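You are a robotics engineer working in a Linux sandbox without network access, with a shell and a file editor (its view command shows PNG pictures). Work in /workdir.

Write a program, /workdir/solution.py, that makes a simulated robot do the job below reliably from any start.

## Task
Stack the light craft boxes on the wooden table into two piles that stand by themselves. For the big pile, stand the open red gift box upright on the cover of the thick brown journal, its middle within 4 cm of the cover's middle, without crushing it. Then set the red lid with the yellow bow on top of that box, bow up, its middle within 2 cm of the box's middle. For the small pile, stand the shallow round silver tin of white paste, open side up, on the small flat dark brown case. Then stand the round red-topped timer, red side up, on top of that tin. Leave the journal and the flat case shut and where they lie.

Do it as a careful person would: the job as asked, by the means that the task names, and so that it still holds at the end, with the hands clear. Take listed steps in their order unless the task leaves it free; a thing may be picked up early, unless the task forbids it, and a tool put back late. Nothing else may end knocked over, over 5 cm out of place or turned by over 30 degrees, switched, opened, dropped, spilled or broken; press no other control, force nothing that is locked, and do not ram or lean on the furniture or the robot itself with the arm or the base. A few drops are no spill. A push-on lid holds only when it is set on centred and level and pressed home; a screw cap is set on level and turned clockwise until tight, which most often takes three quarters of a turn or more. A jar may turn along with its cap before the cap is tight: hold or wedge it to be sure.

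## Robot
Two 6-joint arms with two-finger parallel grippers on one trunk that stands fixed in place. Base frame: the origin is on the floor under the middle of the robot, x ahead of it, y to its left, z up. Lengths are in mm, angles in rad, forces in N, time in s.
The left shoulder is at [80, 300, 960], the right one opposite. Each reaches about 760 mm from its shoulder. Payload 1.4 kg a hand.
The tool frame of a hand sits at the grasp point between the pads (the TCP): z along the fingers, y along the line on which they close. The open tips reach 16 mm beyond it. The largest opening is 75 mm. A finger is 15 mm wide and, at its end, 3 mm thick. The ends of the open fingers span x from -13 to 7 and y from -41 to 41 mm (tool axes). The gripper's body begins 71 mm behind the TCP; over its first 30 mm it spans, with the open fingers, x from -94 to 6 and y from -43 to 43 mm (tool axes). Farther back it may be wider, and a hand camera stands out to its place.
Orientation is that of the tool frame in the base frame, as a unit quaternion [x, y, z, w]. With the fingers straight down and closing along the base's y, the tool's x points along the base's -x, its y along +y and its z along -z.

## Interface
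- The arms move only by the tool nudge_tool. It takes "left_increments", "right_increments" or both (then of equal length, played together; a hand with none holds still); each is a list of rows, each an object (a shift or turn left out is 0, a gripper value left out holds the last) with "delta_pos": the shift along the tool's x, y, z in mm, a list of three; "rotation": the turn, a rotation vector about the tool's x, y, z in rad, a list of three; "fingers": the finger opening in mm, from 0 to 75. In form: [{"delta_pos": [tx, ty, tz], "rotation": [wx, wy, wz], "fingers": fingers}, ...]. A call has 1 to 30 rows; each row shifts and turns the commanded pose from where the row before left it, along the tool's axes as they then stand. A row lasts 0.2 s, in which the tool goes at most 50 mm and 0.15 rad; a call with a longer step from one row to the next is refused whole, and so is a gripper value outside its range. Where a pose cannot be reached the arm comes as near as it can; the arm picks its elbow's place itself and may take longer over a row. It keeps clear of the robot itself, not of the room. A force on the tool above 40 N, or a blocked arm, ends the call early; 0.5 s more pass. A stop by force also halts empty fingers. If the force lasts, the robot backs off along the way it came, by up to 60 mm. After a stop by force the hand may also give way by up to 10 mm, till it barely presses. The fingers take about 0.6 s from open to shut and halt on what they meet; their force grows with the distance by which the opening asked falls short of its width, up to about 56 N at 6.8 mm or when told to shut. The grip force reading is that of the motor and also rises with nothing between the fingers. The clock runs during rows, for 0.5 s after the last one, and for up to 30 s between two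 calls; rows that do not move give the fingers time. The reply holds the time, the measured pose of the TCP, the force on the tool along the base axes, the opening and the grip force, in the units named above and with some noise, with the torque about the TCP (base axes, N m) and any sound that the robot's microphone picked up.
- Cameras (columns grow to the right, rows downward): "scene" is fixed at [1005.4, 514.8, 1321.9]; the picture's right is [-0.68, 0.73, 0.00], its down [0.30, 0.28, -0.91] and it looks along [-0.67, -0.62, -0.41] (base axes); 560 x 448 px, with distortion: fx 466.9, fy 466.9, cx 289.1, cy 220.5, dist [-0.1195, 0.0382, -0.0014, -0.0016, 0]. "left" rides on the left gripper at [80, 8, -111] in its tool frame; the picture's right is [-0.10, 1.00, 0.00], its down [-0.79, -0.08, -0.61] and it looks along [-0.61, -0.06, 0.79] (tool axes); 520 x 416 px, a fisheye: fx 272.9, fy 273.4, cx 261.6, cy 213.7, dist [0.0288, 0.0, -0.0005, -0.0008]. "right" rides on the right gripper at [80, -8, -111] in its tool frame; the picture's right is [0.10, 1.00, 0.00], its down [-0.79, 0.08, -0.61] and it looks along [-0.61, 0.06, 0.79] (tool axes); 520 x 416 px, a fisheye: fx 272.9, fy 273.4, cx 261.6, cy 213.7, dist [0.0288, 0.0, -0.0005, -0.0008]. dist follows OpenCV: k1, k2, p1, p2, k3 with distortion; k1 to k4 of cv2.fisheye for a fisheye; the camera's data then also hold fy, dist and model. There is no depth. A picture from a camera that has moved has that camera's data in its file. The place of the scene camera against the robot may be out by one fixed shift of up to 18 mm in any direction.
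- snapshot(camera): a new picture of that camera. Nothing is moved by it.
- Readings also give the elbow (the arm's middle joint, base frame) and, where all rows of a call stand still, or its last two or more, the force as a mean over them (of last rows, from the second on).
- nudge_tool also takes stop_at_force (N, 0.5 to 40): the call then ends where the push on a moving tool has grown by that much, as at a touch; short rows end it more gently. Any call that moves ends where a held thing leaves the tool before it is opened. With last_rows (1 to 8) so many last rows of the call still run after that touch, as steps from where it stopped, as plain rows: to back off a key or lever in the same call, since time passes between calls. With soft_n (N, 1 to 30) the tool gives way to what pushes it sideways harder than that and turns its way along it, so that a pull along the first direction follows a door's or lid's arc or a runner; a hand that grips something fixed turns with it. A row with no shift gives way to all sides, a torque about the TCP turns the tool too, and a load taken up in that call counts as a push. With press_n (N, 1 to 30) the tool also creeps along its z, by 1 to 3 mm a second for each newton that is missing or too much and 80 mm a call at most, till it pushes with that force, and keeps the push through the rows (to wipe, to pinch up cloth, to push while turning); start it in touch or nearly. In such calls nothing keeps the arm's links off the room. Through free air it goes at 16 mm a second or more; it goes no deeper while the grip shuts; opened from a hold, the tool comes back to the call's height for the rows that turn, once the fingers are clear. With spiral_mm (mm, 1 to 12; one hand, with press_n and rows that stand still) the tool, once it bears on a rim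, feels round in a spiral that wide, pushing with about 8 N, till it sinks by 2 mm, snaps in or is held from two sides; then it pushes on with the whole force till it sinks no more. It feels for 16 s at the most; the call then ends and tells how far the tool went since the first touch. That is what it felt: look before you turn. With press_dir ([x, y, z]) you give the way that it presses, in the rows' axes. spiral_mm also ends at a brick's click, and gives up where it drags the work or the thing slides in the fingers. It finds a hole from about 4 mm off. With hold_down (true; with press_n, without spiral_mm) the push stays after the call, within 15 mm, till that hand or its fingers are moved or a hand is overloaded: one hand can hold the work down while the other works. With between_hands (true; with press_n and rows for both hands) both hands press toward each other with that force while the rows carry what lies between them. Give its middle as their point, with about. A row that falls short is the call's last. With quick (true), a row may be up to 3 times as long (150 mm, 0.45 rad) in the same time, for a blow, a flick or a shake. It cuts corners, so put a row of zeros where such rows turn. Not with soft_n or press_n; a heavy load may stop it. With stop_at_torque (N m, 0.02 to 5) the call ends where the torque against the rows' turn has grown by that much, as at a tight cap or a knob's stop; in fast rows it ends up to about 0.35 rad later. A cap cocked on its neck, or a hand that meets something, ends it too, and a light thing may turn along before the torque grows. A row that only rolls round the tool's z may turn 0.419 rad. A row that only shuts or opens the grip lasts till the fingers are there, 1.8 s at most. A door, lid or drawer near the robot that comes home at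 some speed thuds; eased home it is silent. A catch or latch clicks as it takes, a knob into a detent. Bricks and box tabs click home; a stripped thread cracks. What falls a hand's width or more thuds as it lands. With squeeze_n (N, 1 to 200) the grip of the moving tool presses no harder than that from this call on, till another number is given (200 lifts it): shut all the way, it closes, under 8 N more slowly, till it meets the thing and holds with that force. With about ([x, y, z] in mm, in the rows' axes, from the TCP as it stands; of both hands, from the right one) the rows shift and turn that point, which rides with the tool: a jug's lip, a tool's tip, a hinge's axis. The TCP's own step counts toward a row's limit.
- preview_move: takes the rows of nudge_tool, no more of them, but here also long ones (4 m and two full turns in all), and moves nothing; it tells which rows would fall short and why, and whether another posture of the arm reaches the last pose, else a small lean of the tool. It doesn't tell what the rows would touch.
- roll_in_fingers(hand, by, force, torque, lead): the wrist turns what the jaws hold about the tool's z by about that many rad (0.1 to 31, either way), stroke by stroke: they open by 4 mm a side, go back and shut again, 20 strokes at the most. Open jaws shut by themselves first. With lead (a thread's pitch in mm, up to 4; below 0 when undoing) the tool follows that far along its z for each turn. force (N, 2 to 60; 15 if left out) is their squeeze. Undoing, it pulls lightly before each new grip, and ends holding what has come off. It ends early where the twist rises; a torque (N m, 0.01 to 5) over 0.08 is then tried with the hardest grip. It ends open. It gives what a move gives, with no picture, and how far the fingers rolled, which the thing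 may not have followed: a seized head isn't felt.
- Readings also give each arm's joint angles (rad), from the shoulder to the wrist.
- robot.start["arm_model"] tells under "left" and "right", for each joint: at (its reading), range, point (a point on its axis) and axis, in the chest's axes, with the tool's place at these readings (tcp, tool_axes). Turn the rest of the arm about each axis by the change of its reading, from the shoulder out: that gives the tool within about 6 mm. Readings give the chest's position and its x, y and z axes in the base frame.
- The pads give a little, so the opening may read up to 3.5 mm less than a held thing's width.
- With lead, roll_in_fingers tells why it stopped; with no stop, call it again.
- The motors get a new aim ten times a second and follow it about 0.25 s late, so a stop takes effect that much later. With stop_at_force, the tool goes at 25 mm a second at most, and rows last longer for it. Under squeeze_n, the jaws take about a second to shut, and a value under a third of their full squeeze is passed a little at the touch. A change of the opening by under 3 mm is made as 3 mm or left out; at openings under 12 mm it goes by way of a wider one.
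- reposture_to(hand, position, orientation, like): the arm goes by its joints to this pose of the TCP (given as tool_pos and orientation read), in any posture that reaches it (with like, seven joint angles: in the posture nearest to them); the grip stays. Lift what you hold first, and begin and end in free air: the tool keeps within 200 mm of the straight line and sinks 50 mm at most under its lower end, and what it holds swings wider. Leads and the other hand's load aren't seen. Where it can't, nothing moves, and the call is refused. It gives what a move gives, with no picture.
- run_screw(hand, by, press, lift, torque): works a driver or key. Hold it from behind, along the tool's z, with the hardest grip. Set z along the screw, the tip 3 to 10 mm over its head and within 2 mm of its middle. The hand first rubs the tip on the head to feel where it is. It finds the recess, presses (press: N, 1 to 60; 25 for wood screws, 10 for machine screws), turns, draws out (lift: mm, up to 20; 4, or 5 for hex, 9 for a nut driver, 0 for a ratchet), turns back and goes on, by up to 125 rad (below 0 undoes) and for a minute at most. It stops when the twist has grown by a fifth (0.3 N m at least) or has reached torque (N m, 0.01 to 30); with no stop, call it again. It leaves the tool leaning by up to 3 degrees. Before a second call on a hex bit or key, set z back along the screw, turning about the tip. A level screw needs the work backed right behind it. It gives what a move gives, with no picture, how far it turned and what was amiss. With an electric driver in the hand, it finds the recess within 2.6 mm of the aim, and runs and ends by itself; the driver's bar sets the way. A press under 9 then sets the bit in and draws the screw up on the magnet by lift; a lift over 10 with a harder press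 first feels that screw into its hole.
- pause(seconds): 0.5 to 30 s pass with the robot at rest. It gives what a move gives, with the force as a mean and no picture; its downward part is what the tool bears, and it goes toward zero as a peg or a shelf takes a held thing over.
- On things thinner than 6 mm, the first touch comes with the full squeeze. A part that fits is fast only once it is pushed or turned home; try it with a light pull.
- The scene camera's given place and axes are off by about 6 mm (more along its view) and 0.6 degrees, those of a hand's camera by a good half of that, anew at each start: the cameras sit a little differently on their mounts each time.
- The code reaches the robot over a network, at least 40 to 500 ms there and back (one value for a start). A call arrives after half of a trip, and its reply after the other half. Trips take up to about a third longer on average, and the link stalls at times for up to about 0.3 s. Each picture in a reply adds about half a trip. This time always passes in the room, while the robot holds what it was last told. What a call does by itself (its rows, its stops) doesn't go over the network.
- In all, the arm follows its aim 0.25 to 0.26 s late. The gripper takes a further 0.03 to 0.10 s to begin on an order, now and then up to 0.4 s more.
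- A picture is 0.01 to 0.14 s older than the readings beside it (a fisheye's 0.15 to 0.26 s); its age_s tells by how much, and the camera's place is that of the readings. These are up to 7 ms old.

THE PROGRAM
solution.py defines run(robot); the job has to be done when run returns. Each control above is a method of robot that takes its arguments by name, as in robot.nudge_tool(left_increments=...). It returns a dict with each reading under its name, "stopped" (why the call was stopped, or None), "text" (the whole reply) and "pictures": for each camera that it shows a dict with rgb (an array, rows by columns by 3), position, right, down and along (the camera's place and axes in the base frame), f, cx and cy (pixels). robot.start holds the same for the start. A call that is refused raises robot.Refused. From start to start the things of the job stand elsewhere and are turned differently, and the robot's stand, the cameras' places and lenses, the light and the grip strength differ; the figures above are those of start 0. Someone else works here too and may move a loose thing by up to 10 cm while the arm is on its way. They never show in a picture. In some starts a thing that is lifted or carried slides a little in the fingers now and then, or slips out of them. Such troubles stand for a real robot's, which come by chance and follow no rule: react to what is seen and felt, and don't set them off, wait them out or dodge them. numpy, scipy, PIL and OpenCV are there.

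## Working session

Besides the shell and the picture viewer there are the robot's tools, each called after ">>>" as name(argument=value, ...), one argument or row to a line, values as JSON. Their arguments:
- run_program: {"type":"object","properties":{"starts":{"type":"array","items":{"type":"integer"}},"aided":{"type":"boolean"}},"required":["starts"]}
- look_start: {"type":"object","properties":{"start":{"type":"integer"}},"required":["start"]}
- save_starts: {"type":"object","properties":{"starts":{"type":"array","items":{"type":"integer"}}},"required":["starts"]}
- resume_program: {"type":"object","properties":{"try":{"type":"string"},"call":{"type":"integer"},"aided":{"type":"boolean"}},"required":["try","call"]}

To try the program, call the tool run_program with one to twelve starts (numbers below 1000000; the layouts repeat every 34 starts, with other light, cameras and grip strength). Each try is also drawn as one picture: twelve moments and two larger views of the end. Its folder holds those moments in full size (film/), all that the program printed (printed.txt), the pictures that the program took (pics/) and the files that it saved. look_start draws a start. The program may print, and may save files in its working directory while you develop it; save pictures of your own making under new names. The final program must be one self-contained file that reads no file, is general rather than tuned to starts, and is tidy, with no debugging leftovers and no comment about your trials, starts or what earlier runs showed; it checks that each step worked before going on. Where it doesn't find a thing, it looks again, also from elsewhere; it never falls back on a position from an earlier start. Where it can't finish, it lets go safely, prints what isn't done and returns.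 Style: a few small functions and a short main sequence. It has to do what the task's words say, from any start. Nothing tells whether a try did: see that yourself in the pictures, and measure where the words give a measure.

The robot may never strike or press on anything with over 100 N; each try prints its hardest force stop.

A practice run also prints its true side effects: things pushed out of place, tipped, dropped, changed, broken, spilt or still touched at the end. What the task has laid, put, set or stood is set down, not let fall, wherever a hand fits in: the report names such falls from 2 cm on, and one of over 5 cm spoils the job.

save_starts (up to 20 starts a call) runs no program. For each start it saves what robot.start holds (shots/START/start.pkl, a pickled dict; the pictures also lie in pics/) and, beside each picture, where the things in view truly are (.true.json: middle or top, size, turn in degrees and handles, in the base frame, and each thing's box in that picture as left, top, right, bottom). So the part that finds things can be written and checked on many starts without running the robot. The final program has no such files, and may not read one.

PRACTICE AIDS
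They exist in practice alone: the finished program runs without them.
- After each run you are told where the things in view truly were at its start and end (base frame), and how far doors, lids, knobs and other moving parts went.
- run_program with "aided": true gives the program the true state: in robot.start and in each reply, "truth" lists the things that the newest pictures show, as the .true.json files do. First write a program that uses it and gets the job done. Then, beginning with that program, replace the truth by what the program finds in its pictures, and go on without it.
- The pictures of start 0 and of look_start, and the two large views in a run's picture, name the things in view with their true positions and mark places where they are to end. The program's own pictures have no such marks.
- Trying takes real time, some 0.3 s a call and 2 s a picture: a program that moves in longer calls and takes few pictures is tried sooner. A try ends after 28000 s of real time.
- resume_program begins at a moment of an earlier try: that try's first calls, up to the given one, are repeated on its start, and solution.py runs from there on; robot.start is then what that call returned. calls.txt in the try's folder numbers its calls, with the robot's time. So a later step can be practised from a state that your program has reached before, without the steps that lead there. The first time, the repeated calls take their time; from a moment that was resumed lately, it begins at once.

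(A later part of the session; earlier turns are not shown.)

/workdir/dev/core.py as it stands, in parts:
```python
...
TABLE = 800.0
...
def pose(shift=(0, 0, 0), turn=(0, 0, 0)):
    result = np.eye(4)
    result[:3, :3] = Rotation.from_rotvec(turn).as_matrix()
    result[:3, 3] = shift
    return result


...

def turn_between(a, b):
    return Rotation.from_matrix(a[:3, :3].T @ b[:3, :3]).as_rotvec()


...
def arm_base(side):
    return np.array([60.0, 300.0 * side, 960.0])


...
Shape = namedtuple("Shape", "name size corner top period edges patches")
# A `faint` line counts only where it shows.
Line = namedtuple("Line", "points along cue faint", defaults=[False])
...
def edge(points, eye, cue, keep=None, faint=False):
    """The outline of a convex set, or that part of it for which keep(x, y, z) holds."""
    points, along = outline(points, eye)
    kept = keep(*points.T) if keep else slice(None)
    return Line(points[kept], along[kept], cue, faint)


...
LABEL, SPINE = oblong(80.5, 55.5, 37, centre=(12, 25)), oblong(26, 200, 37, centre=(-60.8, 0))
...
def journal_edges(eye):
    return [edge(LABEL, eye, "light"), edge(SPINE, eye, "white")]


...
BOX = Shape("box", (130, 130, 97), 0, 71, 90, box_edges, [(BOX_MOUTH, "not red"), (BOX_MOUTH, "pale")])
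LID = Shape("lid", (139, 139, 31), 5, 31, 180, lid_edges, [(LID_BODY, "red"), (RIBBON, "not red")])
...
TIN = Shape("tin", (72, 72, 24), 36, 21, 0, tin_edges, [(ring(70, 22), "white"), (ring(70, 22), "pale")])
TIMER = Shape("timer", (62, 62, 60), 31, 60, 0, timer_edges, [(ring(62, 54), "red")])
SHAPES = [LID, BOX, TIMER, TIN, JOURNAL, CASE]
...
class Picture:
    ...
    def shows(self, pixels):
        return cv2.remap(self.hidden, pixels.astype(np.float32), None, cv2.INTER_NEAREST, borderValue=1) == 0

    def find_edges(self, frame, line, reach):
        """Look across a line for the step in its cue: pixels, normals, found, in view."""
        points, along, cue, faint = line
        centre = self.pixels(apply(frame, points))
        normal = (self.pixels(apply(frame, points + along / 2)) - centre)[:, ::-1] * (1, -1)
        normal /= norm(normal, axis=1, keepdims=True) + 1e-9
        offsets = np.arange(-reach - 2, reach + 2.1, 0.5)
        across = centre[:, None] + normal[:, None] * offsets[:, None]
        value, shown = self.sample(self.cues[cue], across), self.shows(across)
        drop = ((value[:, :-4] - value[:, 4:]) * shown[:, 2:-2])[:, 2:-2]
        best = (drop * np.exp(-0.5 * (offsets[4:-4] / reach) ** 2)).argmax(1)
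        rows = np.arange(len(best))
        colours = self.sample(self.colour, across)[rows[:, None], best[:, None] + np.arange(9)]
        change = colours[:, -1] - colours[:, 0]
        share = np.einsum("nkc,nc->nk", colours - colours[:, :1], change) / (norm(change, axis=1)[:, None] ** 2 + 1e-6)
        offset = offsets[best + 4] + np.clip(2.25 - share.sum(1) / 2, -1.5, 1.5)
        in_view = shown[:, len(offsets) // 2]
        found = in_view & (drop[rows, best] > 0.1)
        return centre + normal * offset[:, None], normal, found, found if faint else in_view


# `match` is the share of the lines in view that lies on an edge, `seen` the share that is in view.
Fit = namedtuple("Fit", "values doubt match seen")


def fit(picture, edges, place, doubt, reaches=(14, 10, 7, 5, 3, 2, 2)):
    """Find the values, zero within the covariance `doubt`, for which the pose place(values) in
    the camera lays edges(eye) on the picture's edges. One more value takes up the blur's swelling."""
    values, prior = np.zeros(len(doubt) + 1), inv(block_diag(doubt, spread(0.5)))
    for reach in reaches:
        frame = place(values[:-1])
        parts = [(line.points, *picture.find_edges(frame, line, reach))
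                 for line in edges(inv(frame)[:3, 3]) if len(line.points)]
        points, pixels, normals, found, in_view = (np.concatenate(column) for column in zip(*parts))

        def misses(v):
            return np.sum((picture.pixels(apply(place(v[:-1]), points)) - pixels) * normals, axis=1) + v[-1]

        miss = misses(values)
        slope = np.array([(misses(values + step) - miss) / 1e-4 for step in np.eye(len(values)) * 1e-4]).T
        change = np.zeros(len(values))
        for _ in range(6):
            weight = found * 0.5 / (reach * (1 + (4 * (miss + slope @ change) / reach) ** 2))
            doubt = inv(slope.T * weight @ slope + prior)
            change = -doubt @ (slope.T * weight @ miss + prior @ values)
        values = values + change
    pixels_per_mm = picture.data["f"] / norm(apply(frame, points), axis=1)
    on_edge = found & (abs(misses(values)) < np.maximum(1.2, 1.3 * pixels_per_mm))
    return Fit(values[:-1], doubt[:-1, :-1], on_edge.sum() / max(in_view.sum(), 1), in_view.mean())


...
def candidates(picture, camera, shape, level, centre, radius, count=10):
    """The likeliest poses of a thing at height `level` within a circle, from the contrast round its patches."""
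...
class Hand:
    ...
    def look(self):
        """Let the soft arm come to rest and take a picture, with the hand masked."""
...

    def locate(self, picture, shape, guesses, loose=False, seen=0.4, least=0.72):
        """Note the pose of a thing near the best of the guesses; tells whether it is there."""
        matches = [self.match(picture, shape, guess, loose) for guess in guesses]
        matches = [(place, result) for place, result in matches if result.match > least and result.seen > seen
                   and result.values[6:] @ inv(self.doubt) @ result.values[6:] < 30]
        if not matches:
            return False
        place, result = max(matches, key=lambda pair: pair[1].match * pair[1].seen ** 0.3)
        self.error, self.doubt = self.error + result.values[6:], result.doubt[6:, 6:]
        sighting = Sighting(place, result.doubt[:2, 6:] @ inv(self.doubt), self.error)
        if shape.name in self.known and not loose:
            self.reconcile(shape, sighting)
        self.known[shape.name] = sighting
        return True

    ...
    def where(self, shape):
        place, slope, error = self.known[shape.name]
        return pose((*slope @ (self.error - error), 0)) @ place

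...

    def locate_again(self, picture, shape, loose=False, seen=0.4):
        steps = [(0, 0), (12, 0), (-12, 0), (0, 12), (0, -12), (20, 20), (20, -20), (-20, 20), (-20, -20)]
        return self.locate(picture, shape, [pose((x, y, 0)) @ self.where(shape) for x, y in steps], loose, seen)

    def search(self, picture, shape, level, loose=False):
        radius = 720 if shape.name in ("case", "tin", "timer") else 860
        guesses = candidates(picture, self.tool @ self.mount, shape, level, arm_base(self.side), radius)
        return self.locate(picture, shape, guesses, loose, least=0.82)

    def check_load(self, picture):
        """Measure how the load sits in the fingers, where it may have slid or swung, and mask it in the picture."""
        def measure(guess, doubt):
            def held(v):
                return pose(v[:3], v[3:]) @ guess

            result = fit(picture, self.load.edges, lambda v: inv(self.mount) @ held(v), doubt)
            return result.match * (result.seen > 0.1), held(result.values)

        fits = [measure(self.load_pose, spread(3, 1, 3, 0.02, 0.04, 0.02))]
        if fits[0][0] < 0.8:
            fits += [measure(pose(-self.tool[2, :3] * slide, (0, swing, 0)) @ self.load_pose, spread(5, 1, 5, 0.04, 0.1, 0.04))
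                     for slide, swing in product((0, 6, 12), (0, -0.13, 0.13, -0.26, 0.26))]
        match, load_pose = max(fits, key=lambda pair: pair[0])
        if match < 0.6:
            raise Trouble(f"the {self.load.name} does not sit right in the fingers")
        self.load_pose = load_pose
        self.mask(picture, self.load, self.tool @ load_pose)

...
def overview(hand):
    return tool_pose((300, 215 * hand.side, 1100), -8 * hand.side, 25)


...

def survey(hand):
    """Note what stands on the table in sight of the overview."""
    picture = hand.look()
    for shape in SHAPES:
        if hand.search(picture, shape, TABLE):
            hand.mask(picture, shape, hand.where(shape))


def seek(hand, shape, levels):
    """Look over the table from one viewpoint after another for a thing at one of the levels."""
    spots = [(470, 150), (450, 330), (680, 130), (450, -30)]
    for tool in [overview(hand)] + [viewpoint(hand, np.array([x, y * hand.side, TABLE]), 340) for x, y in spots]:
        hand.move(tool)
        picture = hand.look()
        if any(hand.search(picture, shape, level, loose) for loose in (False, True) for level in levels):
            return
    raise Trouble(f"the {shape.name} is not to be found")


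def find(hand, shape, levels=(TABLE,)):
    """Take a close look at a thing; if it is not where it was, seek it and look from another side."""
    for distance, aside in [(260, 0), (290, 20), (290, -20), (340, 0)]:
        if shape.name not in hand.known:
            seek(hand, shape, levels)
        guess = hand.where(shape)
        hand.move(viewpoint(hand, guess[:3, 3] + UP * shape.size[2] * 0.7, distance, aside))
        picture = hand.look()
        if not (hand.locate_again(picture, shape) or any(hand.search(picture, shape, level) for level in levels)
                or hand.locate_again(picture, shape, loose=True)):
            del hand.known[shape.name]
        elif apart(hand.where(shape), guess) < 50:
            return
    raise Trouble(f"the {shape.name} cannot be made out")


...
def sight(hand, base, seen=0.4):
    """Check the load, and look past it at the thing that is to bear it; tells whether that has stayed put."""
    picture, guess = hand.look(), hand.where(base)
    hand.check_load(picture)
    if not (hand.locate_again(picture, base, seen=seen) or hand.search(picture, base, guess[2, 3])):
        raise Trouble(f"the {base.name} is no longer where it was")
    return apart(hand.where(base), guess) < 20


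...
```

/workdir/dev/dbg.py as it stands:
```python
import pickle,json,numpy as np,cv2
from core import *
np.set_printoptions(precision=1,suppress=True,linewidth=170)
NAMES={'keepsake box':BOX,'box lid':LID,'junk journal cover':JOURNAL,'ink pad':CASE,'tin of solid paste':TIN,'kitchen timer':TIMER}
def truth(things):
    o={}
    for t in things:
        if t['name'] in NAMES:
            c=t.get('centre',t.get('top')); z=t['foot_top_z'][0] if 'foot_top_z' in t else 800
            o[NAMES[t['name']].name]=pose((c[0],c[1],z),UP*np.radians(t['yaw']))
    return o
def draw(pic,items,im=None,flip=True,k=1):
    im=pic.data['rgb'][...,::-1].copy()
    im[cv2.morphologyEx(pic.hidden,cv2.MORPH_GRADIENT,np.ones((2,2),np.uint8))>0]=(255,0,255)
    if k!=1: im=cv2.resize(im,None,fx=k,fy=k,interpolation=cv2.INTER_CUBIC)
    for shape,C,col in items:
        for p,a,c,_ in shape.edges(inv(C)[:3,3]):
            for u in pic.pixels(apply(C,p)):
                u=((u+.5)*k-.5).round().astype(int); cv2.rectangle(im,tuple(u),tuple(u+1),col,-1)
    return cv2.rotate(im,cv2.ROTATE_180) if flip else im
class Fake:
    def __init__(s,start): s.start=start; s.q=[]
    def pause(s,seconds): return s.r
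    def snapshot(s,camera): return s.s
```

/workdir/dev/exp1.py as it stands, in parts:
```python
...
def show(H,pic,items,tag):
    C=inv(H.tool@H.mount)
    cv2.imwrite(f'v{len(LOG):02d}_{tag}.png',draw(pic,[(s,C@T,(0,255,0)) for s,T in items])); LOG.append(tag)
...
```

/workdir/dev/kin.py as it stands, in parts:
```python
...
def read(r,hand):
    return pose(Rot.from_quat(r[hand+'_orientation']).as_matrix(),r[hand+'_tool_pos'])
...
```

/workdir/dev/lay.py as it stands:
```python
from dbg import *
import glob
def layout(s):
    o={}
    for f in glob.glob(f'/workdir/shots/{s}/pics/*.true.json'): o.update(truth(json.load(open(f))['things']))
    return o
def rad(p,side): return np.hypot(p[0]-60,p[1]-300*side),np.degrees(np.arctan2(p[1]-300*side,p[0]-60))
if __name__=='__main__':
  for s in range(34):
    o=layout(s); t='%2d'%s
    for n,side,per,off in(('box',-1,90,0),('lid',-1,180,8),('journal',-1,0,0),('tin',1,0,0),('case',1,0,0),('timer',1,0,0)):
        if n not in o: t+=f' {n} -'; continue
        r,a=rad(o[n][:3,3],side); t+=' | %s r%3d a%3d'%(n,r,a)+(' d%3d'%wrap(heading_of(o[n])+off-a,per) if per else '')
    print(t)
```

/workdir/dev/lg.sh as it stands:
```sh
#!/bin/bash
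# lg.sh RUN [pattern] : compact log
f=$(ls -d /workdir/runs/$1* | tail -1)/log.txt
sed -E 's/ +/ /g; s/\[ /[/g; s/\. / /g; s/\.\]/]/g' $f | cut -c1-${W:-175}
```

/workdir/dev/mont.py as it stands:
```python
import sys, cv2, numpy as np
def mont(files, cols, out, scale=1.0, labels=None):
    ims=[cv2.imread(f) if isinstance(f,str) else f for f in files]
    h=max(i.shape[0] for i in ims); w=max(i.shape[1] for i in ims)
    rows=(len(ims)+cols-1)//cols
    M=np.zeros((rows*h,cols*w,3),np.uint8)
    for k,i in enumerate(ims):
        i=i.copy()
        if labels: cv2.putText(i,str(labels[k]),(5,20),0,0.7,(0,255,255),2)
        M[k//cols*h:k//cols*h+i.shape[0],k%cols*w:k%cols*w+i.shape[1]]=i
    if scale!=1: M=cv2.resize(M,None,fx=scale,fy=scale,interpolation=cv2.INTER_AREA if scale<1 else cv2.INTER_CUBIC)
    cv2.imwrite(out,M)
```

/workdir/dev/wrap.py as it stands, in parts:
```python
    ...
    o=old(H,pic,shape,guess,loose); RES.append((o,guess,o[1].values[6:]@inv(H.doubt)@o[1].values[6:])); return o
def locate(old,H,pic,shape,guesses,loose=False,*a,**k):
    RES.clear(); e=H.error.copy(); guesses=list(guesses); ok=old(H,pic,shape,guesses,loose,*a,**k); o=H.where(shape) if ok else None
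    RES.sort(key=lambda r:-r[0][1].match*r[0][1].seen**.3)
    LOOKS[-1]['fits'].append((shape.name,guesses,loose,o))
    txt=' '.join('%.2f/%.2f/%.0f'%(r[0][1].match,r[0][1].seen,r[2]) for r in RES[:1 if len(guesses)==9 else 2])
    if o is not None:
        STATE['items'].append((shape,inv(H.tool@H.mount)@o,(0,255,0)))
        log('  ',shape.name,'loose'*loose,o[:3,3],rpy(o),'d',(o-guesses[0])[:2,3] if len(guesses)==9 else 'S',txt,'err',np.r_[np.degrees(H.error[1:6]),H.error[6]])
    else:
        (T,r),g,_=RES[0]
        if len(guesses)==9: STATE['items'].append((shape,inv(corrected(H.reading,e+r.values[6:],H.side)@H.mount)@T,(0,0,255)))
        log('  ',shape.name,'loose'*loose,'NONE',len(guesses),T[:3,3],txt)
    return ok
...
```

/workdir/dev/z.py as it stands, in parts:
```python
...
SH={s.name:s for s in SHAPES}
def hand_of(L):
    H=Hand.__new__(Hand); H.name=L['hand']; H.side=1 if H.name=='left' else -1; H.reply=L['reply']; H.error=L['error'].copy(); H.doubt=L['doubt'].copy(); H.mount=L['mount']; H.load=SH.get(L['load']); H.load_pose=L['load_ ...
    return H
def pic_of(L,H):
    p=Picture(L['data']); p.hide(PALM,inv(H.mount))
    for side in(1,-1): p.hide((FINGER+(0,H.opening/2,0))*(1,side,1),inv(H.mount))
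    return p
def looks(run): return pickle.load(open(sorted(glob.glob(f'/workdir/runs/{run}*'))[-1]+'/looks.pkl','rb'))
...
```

View /workdir/dev/m.png

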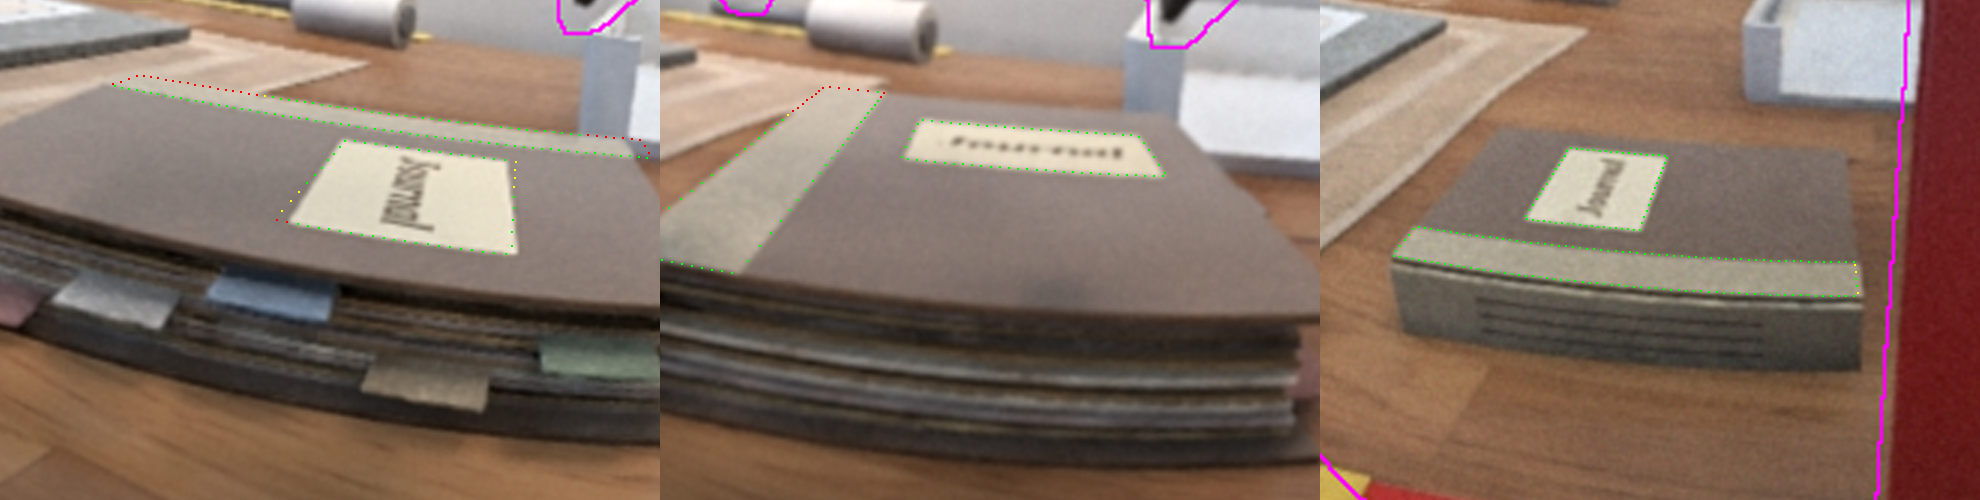

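```bash
cd /workdir/dev; python3 - <<'E'
s=open('core.py').read()
def rep(a,b,n=1):
    global s
    assert s.count(a)==n,(s.count(a),a); s=s.replace(a,b)
rep('# A `faint` line counts only where it shows.','# A `faint` line counts for little where it does not show.')
rep('''pixels, normals, found, in view."""''','''pixels, normals, found, and how much each point counts."""''')
rep('normal, found, found if faint else in_view','normal, found, np.maximum(found, in_view * (0.3 if faint else 1))')
rep('points, pixels, normals, found, in_view = (','points, pixels, normals, found, counts = (')
rep('on_edge.sum() / max(in_view.sum(), 1), in_view.mean())','on_edge.sum() / max(counts.sum(), 1), counts.mean())')
rep('''    return [edge(LABEL, eye, "light"), edge(SPINE, eye, "white")]''','''    """The spine's outer edge may stand against something just as pale."""
    return [edge(LABEL, eye, "light"), edge(SPINE, eye, "white", lambda x, y, z: x > -50),
            edge(SPINE, eye, "white", lambda x, y, z: x <= -50, faint=True)]''')
rep('def locate(self, picture, shape, guesses, loose=False, seen=0.4, least=0.72):','def locate(self, picture, shape, guesses, least, seen=0.4, loose=False):')
a=s.index('    def locate_again('); b=s.index('    def check_load(')
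s=s[:a]+'''    def search(self, picture, shape, levels, least, loose=False):
        """Locate a thing anywhere within reach at one of the levels."""
        camera, radius = self.tool @ self.mount, 720 if shape.name in ("case", "tin", "timer") else 860
        guesses = [guess for level in levels
                   for guess in candidates(picture, camera, shape, level, arm_base(self.side), radius)]
        return self.locate(picture, shape, guesses, least, loose=loose)

    def locate_again(self, picture, shape, levels=(), seen=0.4):
        """Locate a thing where it was, near there or anywhere at one of the levels; a poor match comes last."""
        near = around(self.where(shape))
        return self.locate(picture, shape, near[:1], GOOD, seen) or any(
            self.locate(picture, shape, near, least, seen) or self.search(picture, shape, levels, least)
            for least in (GOOD, POOR))

'''+s[b:]
rep('''def turn_between(a, b):''','''def around(frame):
    return [pose((x, y, 0)) @ frame for x, y in product((0, 16, -16), repeat=2)]


def turn_between(a, b):''')
rep('''Fit = namedtuple("Fit", "values doubt match seen")
''','''Fit = namedtuple("Fit", "values doubt match seen")
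GOOD, FAIR, POOR = 0.9, 0.8, 0.72
''')
rep('''def survey(hand):
    """Note what stands on the table in sight of the overview."""
    picture = hand.look()
    for shape in SHAPES:
        if hand.search(picture, shape, TABLE):''','''def survey(hand, base):
    """Note the loose things and the base of the hand's pile, as far as they are in sight of the overview."""
    picture = hand.look()
    for shape in (LID, BOX, TIMER, TIN, base):
        if hand.search(picture, shape, [TABLE], FAIR):''')
rep('any(hand.search(picture, shape, level, loose) for loose in (False, True) for level in levels)','any(hand.search(picture, shape, levels, POOR, loose) for loose in (False, True))')
rep('''        if not (hand.locate_again(picture, shape) or any(hand.search(picture, shape, level) for level in levels)
                or hand.locate_again(picture, shape, loose=True)):''','''        if not (hand.locate_again(picture, shape, levels) or hand.locate(picture, shape, around(guess), POOR, loose=True)):''')
rep('if not (hand.locate_again(picture, base, seen=seen) or hand.search(picture, base, guess[2, 3])):','if not hand.locate_again(picture, base, [guess[2, 3]], seen):')
rep('survey(hand)\n','survey(hand, pile[0])\n')
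rep('if fits[0][0] < 0.8:','if fits[0][0] < FAIR:')
open('core.py','w').write(s)
w=open('wrap.py').read()
w=w.replace('def locate(old,H,pic,shape,guesses,loose=False,*a,**k):','def locate(old,H,pic,shape,guesses,least,seen=.4,loose=False):\n    if not len(guesses): return False').replace('old(H,pic,shape,guesses,loose,*a,**k)','old(H,pic,shape,guesses,least,seen,loose)').replace('len(guesses)==9','len(guesses) in(1,9)')
open('wrap.py','w').write(w)
E
time OMP_NUM_THREADS=1 python3 t14.py 022,026 | grep -E "lid|journal"
```

```text
('journal', 'find') 12 low 0.90/0.90(22t27:2) 0.90/0.90(26t27:2) 0.93/0.99(26t8:2) | false 0.75(26t27:2) 0.74(22t27:2)
('journal', 'sight') 11 low 0.94/1.00(26t24:6) 0.97/0.98(26t8:6) 0.98/1.00(22t29:7) | false 0.76(22t29:7) 0.76(22t29:12)
('journal', 'survey') 13 low 0.50/0.97(22t26:14) 0.50/0.75(26t27:1) 0.54/0.76(22t27:1) | false 
('lid', 'find') 27 low 0.91/1.00(26t27:13) 0.92/1.00(26t8:13) 0.92/1.00(22t24:19) | false 0.72(22t13:19) 0.72(26t31:26)
('lid', 'pick_up') 25 low 0.90/0.73(26t31:23) 0.90/0.81(22t29:16) 0.90/0.82(22t29:17) | false 0.93(26t31:24) 0.89(22t26:11)
('lid', 'survey') 10 low 0.97/1.00(26t8:1) 0.98/0.97(22t27:1) 0.99/1.00(22t31:1) | false 
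real	0m31.973s
user	1m2.592s
sys	0m0.425s
```

```bash
cd /workdir/dev; ./lg.sh 026_start27 | head -12 | cut -c1-150; python3 - <<'E'
from z import *
import glob,os,core
from lay import layout
for d in sorted(glob.glob('/workdir/runs/02[26]*')):
    run=d.split('/')[-1]; T=layout(int(run[9:]))
    for L in looks(run):
        if L['tag']!='survey': continue
        H=hand_of(L); p=pic_of(L,H); H.look=lambda:p; base=JOURNAL if H.side<0 else CASE
        survey(H,base); print(run,H.name[0],' '.join('%s %s'%(k,(H.where(SH[k])-T[k])[:2,3].round().astype(int)) for k in H.known))
E
```

```text
look 1 survey right call 4 t7 [300.5 -213.7 1096.9] w 74.9
 T e box [496, -294] y-1 t0 z800 | x lid [482, -73] y66 t0 z800
 lid [496.6 -72.6 800 ] [-0 -0 65] d S 0.99/0.97/1 0.98/0.97/1 err [1.5 0.5 0.5 -0 0.2 0.6]
 box [493.4 -294.5 800 ] [-0 0 86.8] d S 0.92/0.93/3 0.50/0.46/0 err [1.8 -0.2 2 0.5 0.3 3.9]
 timer NONE 10 [410.9 -316.9 800 ] 0.29/0.39/0 0.21/0.67/0
 tin [465.8 223.3 800 ] [0 -0 -0] d S 1.00/1.00/0 1.00/1.00/1 err [1.9 -0.2 1.9 0.5 0.3 4 ]
 journal [787.9 -64.8 800 ] [-0 0 -168.4] d S 0.96/1.00/0 0.96/1.00/1 err [2.1 -0.3 2.1 0.5 0.4 4.5]
 case [603 96.9 800 ] [0 0 27.4] d S 1.00/0.72/0 0.52/1.00/0 err [1.8 -0.2 2.2 0.5 0.2 4.3]
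look 2 find right call 7 t16 [671.7 -95 909.7] w 74.9
 T e box [496, -294] y-1 t0 z800 | x lid [482, -73] y66 t0 z800
 journal [767.9 -54.3 800 ] [-0 0 -169.8] d [-17.2 10.2] 0.80/1.00/1 err [1.1 0.2 2.8 1 -1.2 3.7]
look 3 find right call 10 t23 [448.9 -284.9 997.4] w 74.9
022_start13 r lid [-1  6] box [9 8] timer [-16   4] tin [-8  5] journal [ 2 17]
022_start13 l timer [27  1] tin [33 -5]
022_start24 r lid [4 5] box [6 5] tin [2 6] journal [6 9]
022_start24 l timer [0 1] tin [0 2] case [0 2]
022_start26 r lid [-3 -2] box [-3 -1] timer [-2  0] tin [-3 -1] journal [-4 -3]
022_start26 l timer [-9  8] tin [-13   8] case [-8  5]
022_start27 r lid [4 6] box [-1  5] tin [10 12] journal [7 1]
022_start27 l timer [ 25 -14] tin [17 -8] case [ 21 -15]
022_start29 r lid [ 7 -4] box [-2 -5] timer [21 -2] tin [13 -2] journal [  4 -15]
022_start29 l timer [-4 -4] tin [-5 -4] case [-5 -5]
022_start31 r lid [-9 15] box [ 3 15] timer [-32   9] tin [-20  10] journal [-5 27]
026_start24 r lid [3 4] box [5 4] tin [1 5] journal [4 8]
026_start24 l timer [ 1 -1] tin [ 1 -1] case [ 1 -1]
026_start27 r lid [4 1] box [-3 -1] tin [15  6] journal [ 8 -9]
026_start27 l timer [ 26 -16] tin [ 18 -10] case [ 21 -17]
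026_start31 r lid [-13  16] box [-1 16] timer [-36  12] tin [-24  11] journal [-10  28]
026_start31 l timer [-9 -2] tin [ 1 -3] case [-10   5]
026_start8 r lid [ 1 -1] box [-4 -3] timer [9 1] tin [5 1] journal [ -2 -10]
026_start8 l timer [-9  8] tin [-10  10] case [-14  10]
```

>>> run_program(
  starts=[38,39,40,41,43,44,45,46],
  aided=true,
)

```text
start 38: the program ran to its end; ended at 253 s after 177 calls; force stops 0; side effects: none; picture: runs/027_start38/film.png
truly, at the start (base frame, mm): keepsake box middle [566.0, -391.0, 848.0], turned 91.0 degrees; junk journal cover top [752.0, -144.0, 837.0], turned 177.0 degrees; box lid middle [498.0, -197.0, 826.0], turned -133.0 degrees; tin of solid paste middle [435.0, 34.0, 812.0], turned -139.0 degrees; ink pad middle [555.0, 36.0, 807.0], turned 94.0 degrees; kitchen timer middle [445.0, 165.0, 817.0], turned 63.0 degrees; dial middle [445.0, 165.0, 848.0], turned to 0.0 degrees (shut 0.0, open 355.0); wooden clapper middle [498.0, 580.0, 821.0], turned -90.0 degrees; ink pad lid middle [555.0, 36.0, 814.0], turned to -0.0 degrees (shut 0.0, open 180.0)
truly, at the end (base frame, mm): keepsake box middle [753.0, -147.0, 886.0], turned 98.0 degrees; box lid middle [754.0, -147.0, 934.0], turned -172.0 degrees; tin of solid paste middle [563.0, 33.0, 828.0], turned -134.0 degrees; ink pad middle [557.0, 36.0, 807.0], turned 94.0 degrees; kitchen timer middle [564.0, 32.0, 853.0], turned 53.0 degrees; dial middle [564.0, 32.0, 884.0], turned to 0.0 degrees (shut 0.0, open 355.0); ink pad lid middle [557.0, 36.0, 814.0], turned to -0.0 degrees (shut 0.0, open 180.0)
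truly, parts that move: dial turns from 0 (shut) to 355 (open) degrees: 0 at the start, 0 to 0 on the way, 0 at the end; ink pad lid turns from 0 (shut) to 180 (open) degrees: -0 at the start, -0 to -0 on the way, -0 at the end; journal cover turns from 0 (shut) to 115 (open) degrees: -0 at the start, -0 to -0 on the way, -0 at the end; trigger turns from 0 (shut) to 17 (open) degrees: -0 at the start, -0 to -0 on the way, -0 at the end; spray button slides from 0 (shut) to 5 (open) mm: -0 at the start, -0 to -0 on the way, -0 at the end; steam dial turns from 0 (shut) to 120 (open) degrees: 0 at the start, 0 to 0 on the way, 0 at the end; filler flap turns from 0 (shut) to 125 (open) degrees: 0 at the start, 0 to 0 on the way, 0 at the end; heat dial turns from 0 (shut) to 270 (open) degrees: 0 at the start, 0 to 0 on the way, 0 at the end

start 39: the program ran to its end; ended at 295 s after 223 calls; force stops 0; side effects: none; picture: runs/027_start39/film.png
truly, at the start (base frame, mm): keepsake box middle [434.0, -365.0, 848.0], turned -70.0 degrees; junk journal cover top [715.0, -202.0, 837.0], turned -170.0 degrees; box lid middle [417.0, -145.0, 826.0], turned -6.0 degrees; tin of solid paste middle [445.0, 83.0, 812.0], turned 142.0 degrees; ink pad middle [560.0, -16.0, 807.0], turned 0.0 degrees; kitchen timer middle [503.0, 245.0, 817.0], turned -133.0 degrees; dial middle [503.0, 245.0, 848.0], turned to 0.0 degrees (shut 0.0, open 355.0); wooden clapper middle [498.0, 580.0, 821.0], turned -90.0 degrees
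truly, at the end (base frame, mm): keepsake box middle [722.0, -204.0, 886.0], turned -86.0 degrees; box lid middle [722.0, -204.0, 934.0], turned 5.0 degrees; tin of solid paste middle [564.0, -20.0, 828.0], turned 148.0 degrees; ink pad middle [560.0, -16.0, 807.0], turned 0.0 degrees; kitchen timer middle [565.0, -20.0, 853.0], turned -160.0 degrees; dial middle [565.0, -20.0, 884.0], turned to 0.0 degrees (shut 0.0, open 355.0); ink pad lid middle [560.0, -16.0, 814.0], turned to -0.0 degrees (shut 0.0, open 180.0)
truly, parts that move: dial turns from 0 (shut) to 355 (open) degrees: 0 at the start, 0 to 0 on the way, 0 at the end; ink pad lid turns from 0 (shut) to 180 (open) degrees: -0 at the start, -0 to -0 on the way, -0 at the end; journal cover turns from 0 (shut) to 115 (open) degrees: -0 at the start, -0 to -0 on the way, -0 at the end; trigger turns from 0 (shut) to 17 (open) degrees: -0 at the start, -0 to -0 on the way, -0 at the end; filler flap turns from 0 (shut) to 125 (open) degrees: 0 at the start, 0 to 0 on the way, 0 at the end; spray button slides from 0 (shut) to 5 (open) mm: -0 at the start, -0 to -0 on the way, -0 at the end; steam dial turns from 0 (shut) to 120 (open) degrees: 0 at the start, 0 to 0 on the way, 0 at the end; heat dial turns from 0 (shut) to 270 (open) degrees: 0 at the start, 0 to 0 on the way, 0 at the end
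Trying again: the left hand has lost its load.
Trying again: the left hand has lost its load.

start 40: the program ran to its end; ended at 305 s after 226 calls; force stops 0; side effects: none; picture: runs/027_start40/film.png
truly, at the start (base frame, mm): keepsake box middle [463.0, -323.0, 848.0], turned -131.0 degrees; junk journal cover top [716.0, -144.0, 837.0], turned 119.0 degrees; box lid middle [421.0, -116.0, 826.0], turned -180.0 degrees; tin of solid paste middle [420.0, 81.0, 812.0], turned -84.0 degrees; ink pad middle [574.0, 132.0, 807.0], turned 75.0 degrees; kitchen timer middle [405.0, 281.0, 817.0], turned 65.0 degrees; dial middle [405.0, 281.0, 848.0], turned to 0.0 degrees (shut 0.0, open 355.0); ink pad lid middle [574.0, 132.0, 814.0], turned to -0.0 degrees (shut 0.0, open 180.0); wooden clapper middle [498.0, 630.0, 821.0], turned -90.0 degrees; filler flap middle [790.0, 288.0, 914.0], turned to 0.0 degrees (shut 0.0, open 125.0); spray button middle [793.0, 300.0, 943.0], slid to -0.0 (shut 0.0, open 5.0); steam dial middle [797.0, 319.0, 945.0], turned to 0.0 degrees (shut 0.0, open 120.0); iron middle [807.0, 362.0, 880.0], turned -103.0 degrees; heat dial middle [810.0, 376.0, 885.0], turned to 0.0 degrees (shut 0.0, open 270.0)
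truly, at the end (base frame, mm): keepsake box middle [726.0, -148.0, 886.0], turned -81.0 degrees; box lid middle [727.0, -148.0, 934.0], turned -172.0 degrees; tin of solid paste middle [579.0, 132.0, 828.0], turned -50.0 degrees; ink pad middle [575.0, 132.0, 807.0], turned 75.0 degrees; kitchen timer middle [579.0, 131.0, 853.0], turned 48.0 degrees; dial middle [579.0, 131.0, 884.0], turned to 0.1 degrees (shut 0.0, open 355.0); ink pad lid middle [575.0, 132.0, 814.0], turned to -0.0 degrees (shut 0.0, open 180.0)
truly, parts that move: dial turns from 0 (shut) to 355 (open) degrees: 0 at the start, 0 to 0.1 on the way, 0.1 at the end; ink pad lid turns from 0 (shut) to 180 (open) degrees: -0 at the start, -0 to -0 on the way, -0 at the end; filler flap turns from 0 (shut) to 125 (open) degrees: 0 at the start, 0 to 0 on the way, 0 at the end; spray button slides from 0 (shut) to 5 (open) mm: -0 at the start, -0 to -0 on the way, -0 at the end; steam dial turns from 0 (shut) to 120 (open) degrees: 0 at the start, 0 to 0 on the way, 0 at the end; heat dial turns from 0 (shut) to 270 (open) degrees: 0 at the start, 0 to 0 on the way, 0 at the end; journal cover turns from 0 (shut) to 115 (open) degrees: -0 at the start, -0 to -0 on the way, -0 at the end; trigger turns from 0 (shut) to 17 (open) degrees: -0 at the start, -0 to -0 on the way, -0 at the end
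Trying again: the hand cannot bring the tin to the case.
Trying again: the tin is no longer where it was.

start 41: the program ran to its end; ended at 303 s after 180 calls; force stops 0; side effects: none; picture: runs/027_start41/film.png
truly, at the start (base frame, mm): keepsake box middle [495.0, -278.0, 848.0], turned 18.0 degrees; junk journal cover top [635.0, -83.0, 837.0], turned -95.0 degrees; box lid middle [420.0, -20.0, 826.0], turned -90.0 degrees; tin of solid paste middle [415.0, 116.0, 812.0], turned -34.0 degrees; ink pad middle [552.0, 270.0, 807.0], turned -170.0 degrees; kitchen timer middle [515.0, 368.0, 817.0], turned -76.0 degrees; filling cup middle [690.0, -285.0, 847.0], turned 90.0 degrees; journal cover middle [635.0, -83.0, 836.0], turned to -0.0 degrees (shut 0.0, open 115.0); junk journal middle [635.0, -86.0, 817.0], turned -95.0 degrees; ink pad lid middle [552.0, 270.0, 814.0], turned to -0.0 degrees (shut 0.0, open 180.0); dial middle [515.0, 368.0, 848.0], turned to 0.0 degrees (shut 0.0, open 355.0)
truly, at the end (base frame, mm): keepsake box middle [641.0, -83.0, 886.0], turned 12.0 degrees; box lid middle [642.0, -83.0, 934.0], turned -168.0 degrees; tin of solid paste middle [557.0, 270.0, 828.0], turned -19.0 degrees; ink pad middle [553.0, 270.0, 807.0], turned -170.0 degrees; kitchen timer middle [558.0, 271.0, 853.0], turned -95.0 degrees; dial middle [558.0, 271.0, 884.0], turned to 0.0 degrees (shut 0.0, open 355.0); ink pad lid middle [553.0, 270.0, 814.0], turned to -0.0 degrees (shut 0.0, open 180.0); journal cover middle [635.0, -83.0, 836.0], turned to -0.0 degrees (shut 0.0, open 115.0)
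truly, parts that move: journal cover turns from 0 (shut) to 115 (open) degrees: -0 at the start, -0 to -0 on the way, -0 at the end; ink pad lid turns from 0 (shut) to 180 (open) degrees: -0 at the start, -0 to -0 on the way, -0 at the end; dial turns from 0 (shut) to 355 (open) degrees: 0 at the start, 0 to 0 on the way, 0 at the end; trigger turns from 0 (shut) to 17 (open) degrees: -0 at the start, -0 to -0 on the way, -0 at the end; filler flap turns from 0 (shut) to 125 (open) degrees: 0 at the start, 0 to 0 on the way, 0 at the end; spray button slides from 0 (shut) to 5 (open) mm: -0 at the start, -0 to -0 on the way, -0 at the end; steam dial turns from 0 (shut) to 120 (open) degrees: 0 at the start, 0 to 0 on the way, 0 at the end; heat dial turns from 0 (shut) to 270 (open) degrees: 0 at the start, 0 to 0 on the way, 0 at the end

start 43: the program ran to its end; ended at 232 s after 173 calls; force stops 0; side effects: none; picture: runs/027_start43/film.png
truly, at the start (base frame, mm): keepsake box middle [465.0, -279.0, 848.0], turned 94.0 degrees; junk journal cover top [734.0, -141.0, 837.0], turned -97.0 degrees; box lid middle [528.0, -103.0, 826.0], turned -1.0 degrees; tin of solid paste middle [495.0, 26.0, 812.0], turned 161.0 degrees; ink pad middle [626.0, 185.0, 807.0], turned 95.0 degrees; kitchen timer middle [529.0, 375.0, 817.0], turned -80.0 degrees; dial middle [529.0, 375.0, 848.0], turned to 0.0 degrees (shut 0.0, open 355.0); ink pad lid middle [626.0, 185.0, 814.0], turned to -0.0 degrees (shut 0.0, open 180.0)
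truly, at the end (base frame, mm): keepsake box middle [731.0, -147.0, 886.0], turned 99.0 degrees; box lid middle [732.0, -147.0, 934.0], turned 9.0 degrees; tin of solid paste middle [633.0, 185.0, 828.0], turned -174.0 degrees; ink pad middle [626.0, 185.0, 807.0], turned 95.0 degrees; kitchen timer middle [634.0, 184.0, 853.0], turned -101.0 degrees; dial middle [634.0, 184.0, 884.0], turned to 0.0 degrees (shut 0.0, open 355.0); ink pad lid middle [626.0, 185.0, 814.0], turned to -0.0 degrees (shut 0.0, open 180.0)
truly, parts that move: dial turns from 0 (shut) to 355 (open) degrees: 0 at the start, 0 to 0 on the way, 0 at the end; ink pad lid turns from 0 (shut) to 180 (open) degrees: -0 at the start, -0 to -0 on the way, -0 at the end; journal cover turns from 0 (shut) to 115 (open) degrees: -0 at the start, -0 to -0 on the way, -0 at the end; trigger turns from 0 (shut) to 17 (open) degrees: -0 at the start, -0 to -0 on the way, -0 at the end; filler flap turns from 0 (shut) to 125 (open) degrees: 0 at the start, 0 to 0 on the way, 0 at the end; spray button slides from 0 (shut) to 5 (open) mm: -0 at the start, -0 to -0 on the way, -0 at the end; steam dial turns from 0 (shut) to 120 (open) degrees: 0 at the start, 0 to 0 on the way, 0 at the end; heat dial turns from 0 (shut) to 270 (open) degrees: 0 at the start, 0 to 0 on the way, 0 at the end

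start 44: the program ran to its end; ended at 293 s after 182 calls; force stops 0; side effects: none; picture: runs/027_start44/film.png
truly, at the start (base frame, mm): keepsake box middle [507.0, -254.0, 848.0], turned 177.0 degrees; junk journal cover top [627.0, -68.0, 837.0], turned 89.0 degrees; box lid middle [372.0, -20.0, 826.0], turned -90.0 degrees; tin of solid paste middle [366.0, 118.0, 812.0], turned 124.0 degrees; ink pad middle [483.0, 253.0, 807.0], turned 166.0 degrees; kitchen timer middle [420.0, 408.0, 817.0], turned 96.0 degrees; filling cup middle [642.0, -285.0, 847.0], turned 90.0 degrees; junk journal middle [627.0, -65.0, 817.0], turned 89.0 degrees; journal cover middle [627.0, -68.0, 836.0], turned to -0.0 degrees (shut 0.0, open 115.0); ink pad lid middle [483.0, 253.0, 814.0], turned to -0.0 degrees (shut 0.0, open 180.0); dial middle [420.0, 408.0, 848.0], turned to 0.0 degrees (shut 0.0, open 355.0); trigger middle [810.0, -257.0, 950.0], turned to -0.0 degrees (shut 0.0, open 17.0); water sprayer middle [817.0, -276.0, 897.0], turned -70.0 degrees
truly, at the end (base frame, mm): keepsake box middle [637.0, -71.0, 886.0], turned -165.0 degrees; box lid middle [637.0, -70.0, 934.0], turned -166.0 degrees; tin of solid paste middle [492.0, 255.0, 828.0], turned 154.0 degrees; ink pad middle [484.0, 254.0, 807.0], turned 166.0 degrees; kitchen timer middle [493.0, 254.0, 853.0], turned 79.0 degrees; dial middle [493.0, 254.0, 884.0], turned to 0.0 degrees (shut 0.0, open 355.0); ink pad lid middle [484.0, 254.0, 814.0], turned to -0.0 degrees (shut 0.0, open 180.0); filling cup middle [642.0, -285.0, 847.0], turned 90.0 degrees
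truly, parts that move: journal cover turns from 0 (shut) to 115 (open) degrees: -0 at the start, -0 to -0 on the way, -0 at the end; ink pad lid turns from 0 (shut) to 180 (open) degrees: -0 at the start, -0 to -0 on the way, -0 at the end; dial turns from 0 (shut) to 355 (open) degrees: 0 at the start, 0 to 0 on the way, 0 at the end; trigger turns from 0 (shut) to 17 (open) degrees: -0 at the start, -0 to -0 on the way, -0 at the end; filler flap turns from 0 (shut) to 125 (open) degrees: 0 at the start, 0 to 0 on the way, 0 at the end; spray button slides from 0 (shut) to 5 (open) mm: -0 at the start, -0 to -0 on the way, -0 at the end; steam dial turns from 0 (shut) to 120 (open) degrees: 0 at the start, 0 to 0 on the way, 0 at the end; heat dial turns from 0 (shut) to 270 (open) degrees: 0 at the start, 0 to 0 on the way, 0 at the end
Trying again: the tin is no longer where it was.

start 45: the program ran to its end; ended at 230 s after 181 calls; force stops 0; side effects: none; picture: runs/027_start45/film.png
truly, at the start (base frame, mm): keepsake box middle [478.0, -264.0, 848.0], turned 22.0 degrees; junk journal cover top [690.0, -199.0, 837.0], turned 93.0 degrees; box lid middle [414.0, -85.0, 826.0], turned -178.0 degrees; tin of solid paste middle [409.0, 70.0, 812.0], turned 95.0 degrees; ink pad middle [570.0, 45.0, 807.0], turned -47.0 degrees; kitchen timer middle [493.0, 211.0, 817.0], turned -122.0 degrees; dial middle [493.0, 211.0, 848.0], turned to 0.0 degrees (shut 0.0, open 355.0); ink pad lid middle [570.0, 45.0, 814.0], turned to -0.0 degrees (shut 0.0, open 180.0); wooden clapper middle [498.0, 630.0, 821.0], turned -90.0 degrees; filler flap middle [790.0, 288.0, 914.0], turned to 0.0 degrees (shut 0.0, open 125.0); spray button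 middle [793.0, 300.0, 943.0], slid to -0.0 (shut 0.0, open 5.0); steam dial middle [797.0, 319.0, 945.0], turned to 0.0 degrees (shut 0.0, open 120.0); iron middle [807.0, 362.0, 880.0], turned -103.0 degrees; heat dial middle [810.0, 376.0, 885.0], turned to 0.0 degrees (shut 0.0, open 270.0)
truly, at the end (base frame, mm): keepsake box middle [700.0, -204.0, 886.0], turned 0.0 degrees; box lid middle [700.0, -204.0, 934.0], turned 180.0 degrees; tin of solid paste middle [574.0, 44.0, 828.0], turned 91.0 degrees; ink pad middle [570.0, 45.0, 807.0], turned -47.0 degrees; kitchen timer middle [575.0, 42.0, 853.0], turned -140.0 degrees; dial middle [575.0, 42.0, 884.0], turned to 0.0 degrees (shut 0.0, open 355.0); ink pad lid middle [570.0, 45.0, 814.0], turned to -0.0 degrees (shut 0.0, open 180.0)
truly, parts that move: dial turns from 0 (shut) to 355 (open) degrees: 0 at the start, 0 to 0 on the way, 0 at the end; ink pad lid turns from 0 (shut) to 180 (open) degrees: -0 at the start, -0 to -0 on the way, -0 at the end; filler flap turns from 0 (shut) to 125 (open) degrees: 0 at the start, 0 to 0 on the way, 0 at the end; spray button slides from 0 (shut) to 5 (open) mm: -0 at the start, -0 to -0 on the way, -0 at the end; steam dial turns from 0 (shut) to 120 (open) degrees: 0 at the start, 0 to 0 on the way, 0 at the end; heat dial turns from 0 (shut) to 270 (open) degrees: 0 at the start, 0 to 0 on the way, 0 at the end; journal cover turns from 0 (shut) to 115 (open) degrees: -0 at the start, -0 to -0 on the way, -0 at the end; trigger turns from 0 (shut) to 17 (open) degrees: -0 at the start, -0 to -0 on the way, -0 at the end
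Trying again: the right arm stopped short: out of reach.

start 46: the program ran to its end; ended at 245 s after 166 calls; force stops 0; side effects: none; picture: runs/027_start46/film.png
truly, at the start (base frame, mm): keepsake box middle [577.0, -313.0, 848.0], turned 167.0 degrees; junk journal cover top [695.0, -107.0, 837.0], turned -86.0 degrees; box lid middle [443.0, -122.0, 826.0], turned -111.0 degrees; tin of solid paste middle [420.0, 185.0, 812.0], turned 105.0 degrees; ink pad middle [574.0, 48.0, 807.0], turned -97.0 degrees; kitchen timer middle [401.0, 307.0, 817.0], turned -46.0 degrees; dial middle [401.0, 307.0, 848.0], turned to 0.0 degrees (shut 0.0, open 355.0); ink pad lid middle [574.0, 48.0, 814.0], turned to -0.0 degrees (shut 0.0, open 180.0); wooden clapper middle [498.0, 630.0, 821.0], turned -90.0 degrees; filler flap middle [790.0, 288.0, 914.0], turned to 0.0 degrees (shut 0.0, open 125.0); spray button middle [793.0, 300.0, 943.0], slid to -0.0 (shut 0.0, open 5.0); steam dial middle [797.0, 319.0, 945.0], turned to 0.0 degrees (shut 0.0, open 120.0); iron middle [807.0, 362.0, 880.0], turned -102.0 degrees; heat dial middle [810.0, 376.0, 885.0], turned to 0.0 degrees (shut 0.0, open 270.0); filling cup middle [710.0, -363.0, 847.0], turned 90.0 degrees
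truly, at the end (base frame, mm): keepsake box middle [701.0, -109.0, 886.0], turned -169.0 degrees; box lid middle [701.0, -108.0, 934.0], turned -169.0 degrees; tin of solid paste middle [582.0, 44.0, 828.0], turned 100.0 degrees; ink pad middle [574.0, 48.0, 807.0], turned -97.0 degrees; kitchen timer middle [583.0, 43.0, 853.0], turned -67.0 degrees; dial middle [583.0, 43.0, 884.0], turned to 0.0 degrees (shut 0.0, open 355.0); ink pad lid middle [574.0, 48.0, 814.0], turned to -0.0 degrees (shut 0.0, open 180.0)
truly, parts that move: dial turns from 0 (shut) to 355 (open) degrees: 0 at the start, 0 to 0 on the way, 0 at the end; ink pad lid turns from 0 (shut) to 180 (open) degrees: -0 at the start, -0 to -0 on the way, -0 at the end; filler flap turns from 0 (shut) to 125 (open) degrees: 0 at the start, 0 to 0 on the way, 0 at the end; spray button slides from 0 (shut) to 5 (open) mm: -0 at the start, -0 to -0 on the way, -0 at the end; steam dial turns from 0 (shut) to 120 (open) degrees: 0 at the start, 0 to 0 on the way, 0 at the end; heat dial turns from 0 (shut) to 270 (open) degrees: 0 at the start, 0 to 0 on the way, 0 at the end; journal cover turns from 0 (shut) to 115 (open) degrees: -0 at the start, -0 to -0 on the way, -0 at the end; trigger turns from 0 (shut) to 17 (open) degrees: -0 at the start, -0 to -0 on the way, -0 at the end
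```

```bash
cd /workdir; ls; ls dev; wc -l dev/core.py; cat solution.py
```

```text
dev
pics
runs
shots
solution.py
start0
__pycache__
ba.pkl
ba.py
cam_004_start0.pkl
cam_004_start2.pkl
cam_004_start34.pkl
core.py
core_old.py
core_v2.py
dbg.py
err.py
errfit.py
exp1.py
exp2.py
exp3.py
exp4.py
exp5.py
exp6.py
fing.py
kin.py
lay.py
lg.sh
m.png
m2.png
mont.py
mv.py
ortho.py
sc0.png
sc12.png
sc24.png
sh.py
sol_wrap.py
state.pkl
t1.py
t10.py
t11.py
t12.py
t13.py
t14.py
t2.py
t3.py
t4.py
t5.py
t6.py
t7.py
t8.py
t9.py
vis0.py
wrap.py
z.py
zoom.png
944 dev/core.py
import sys
sys.path.insert(0,'/workdir/dev')
from wrap import run
```

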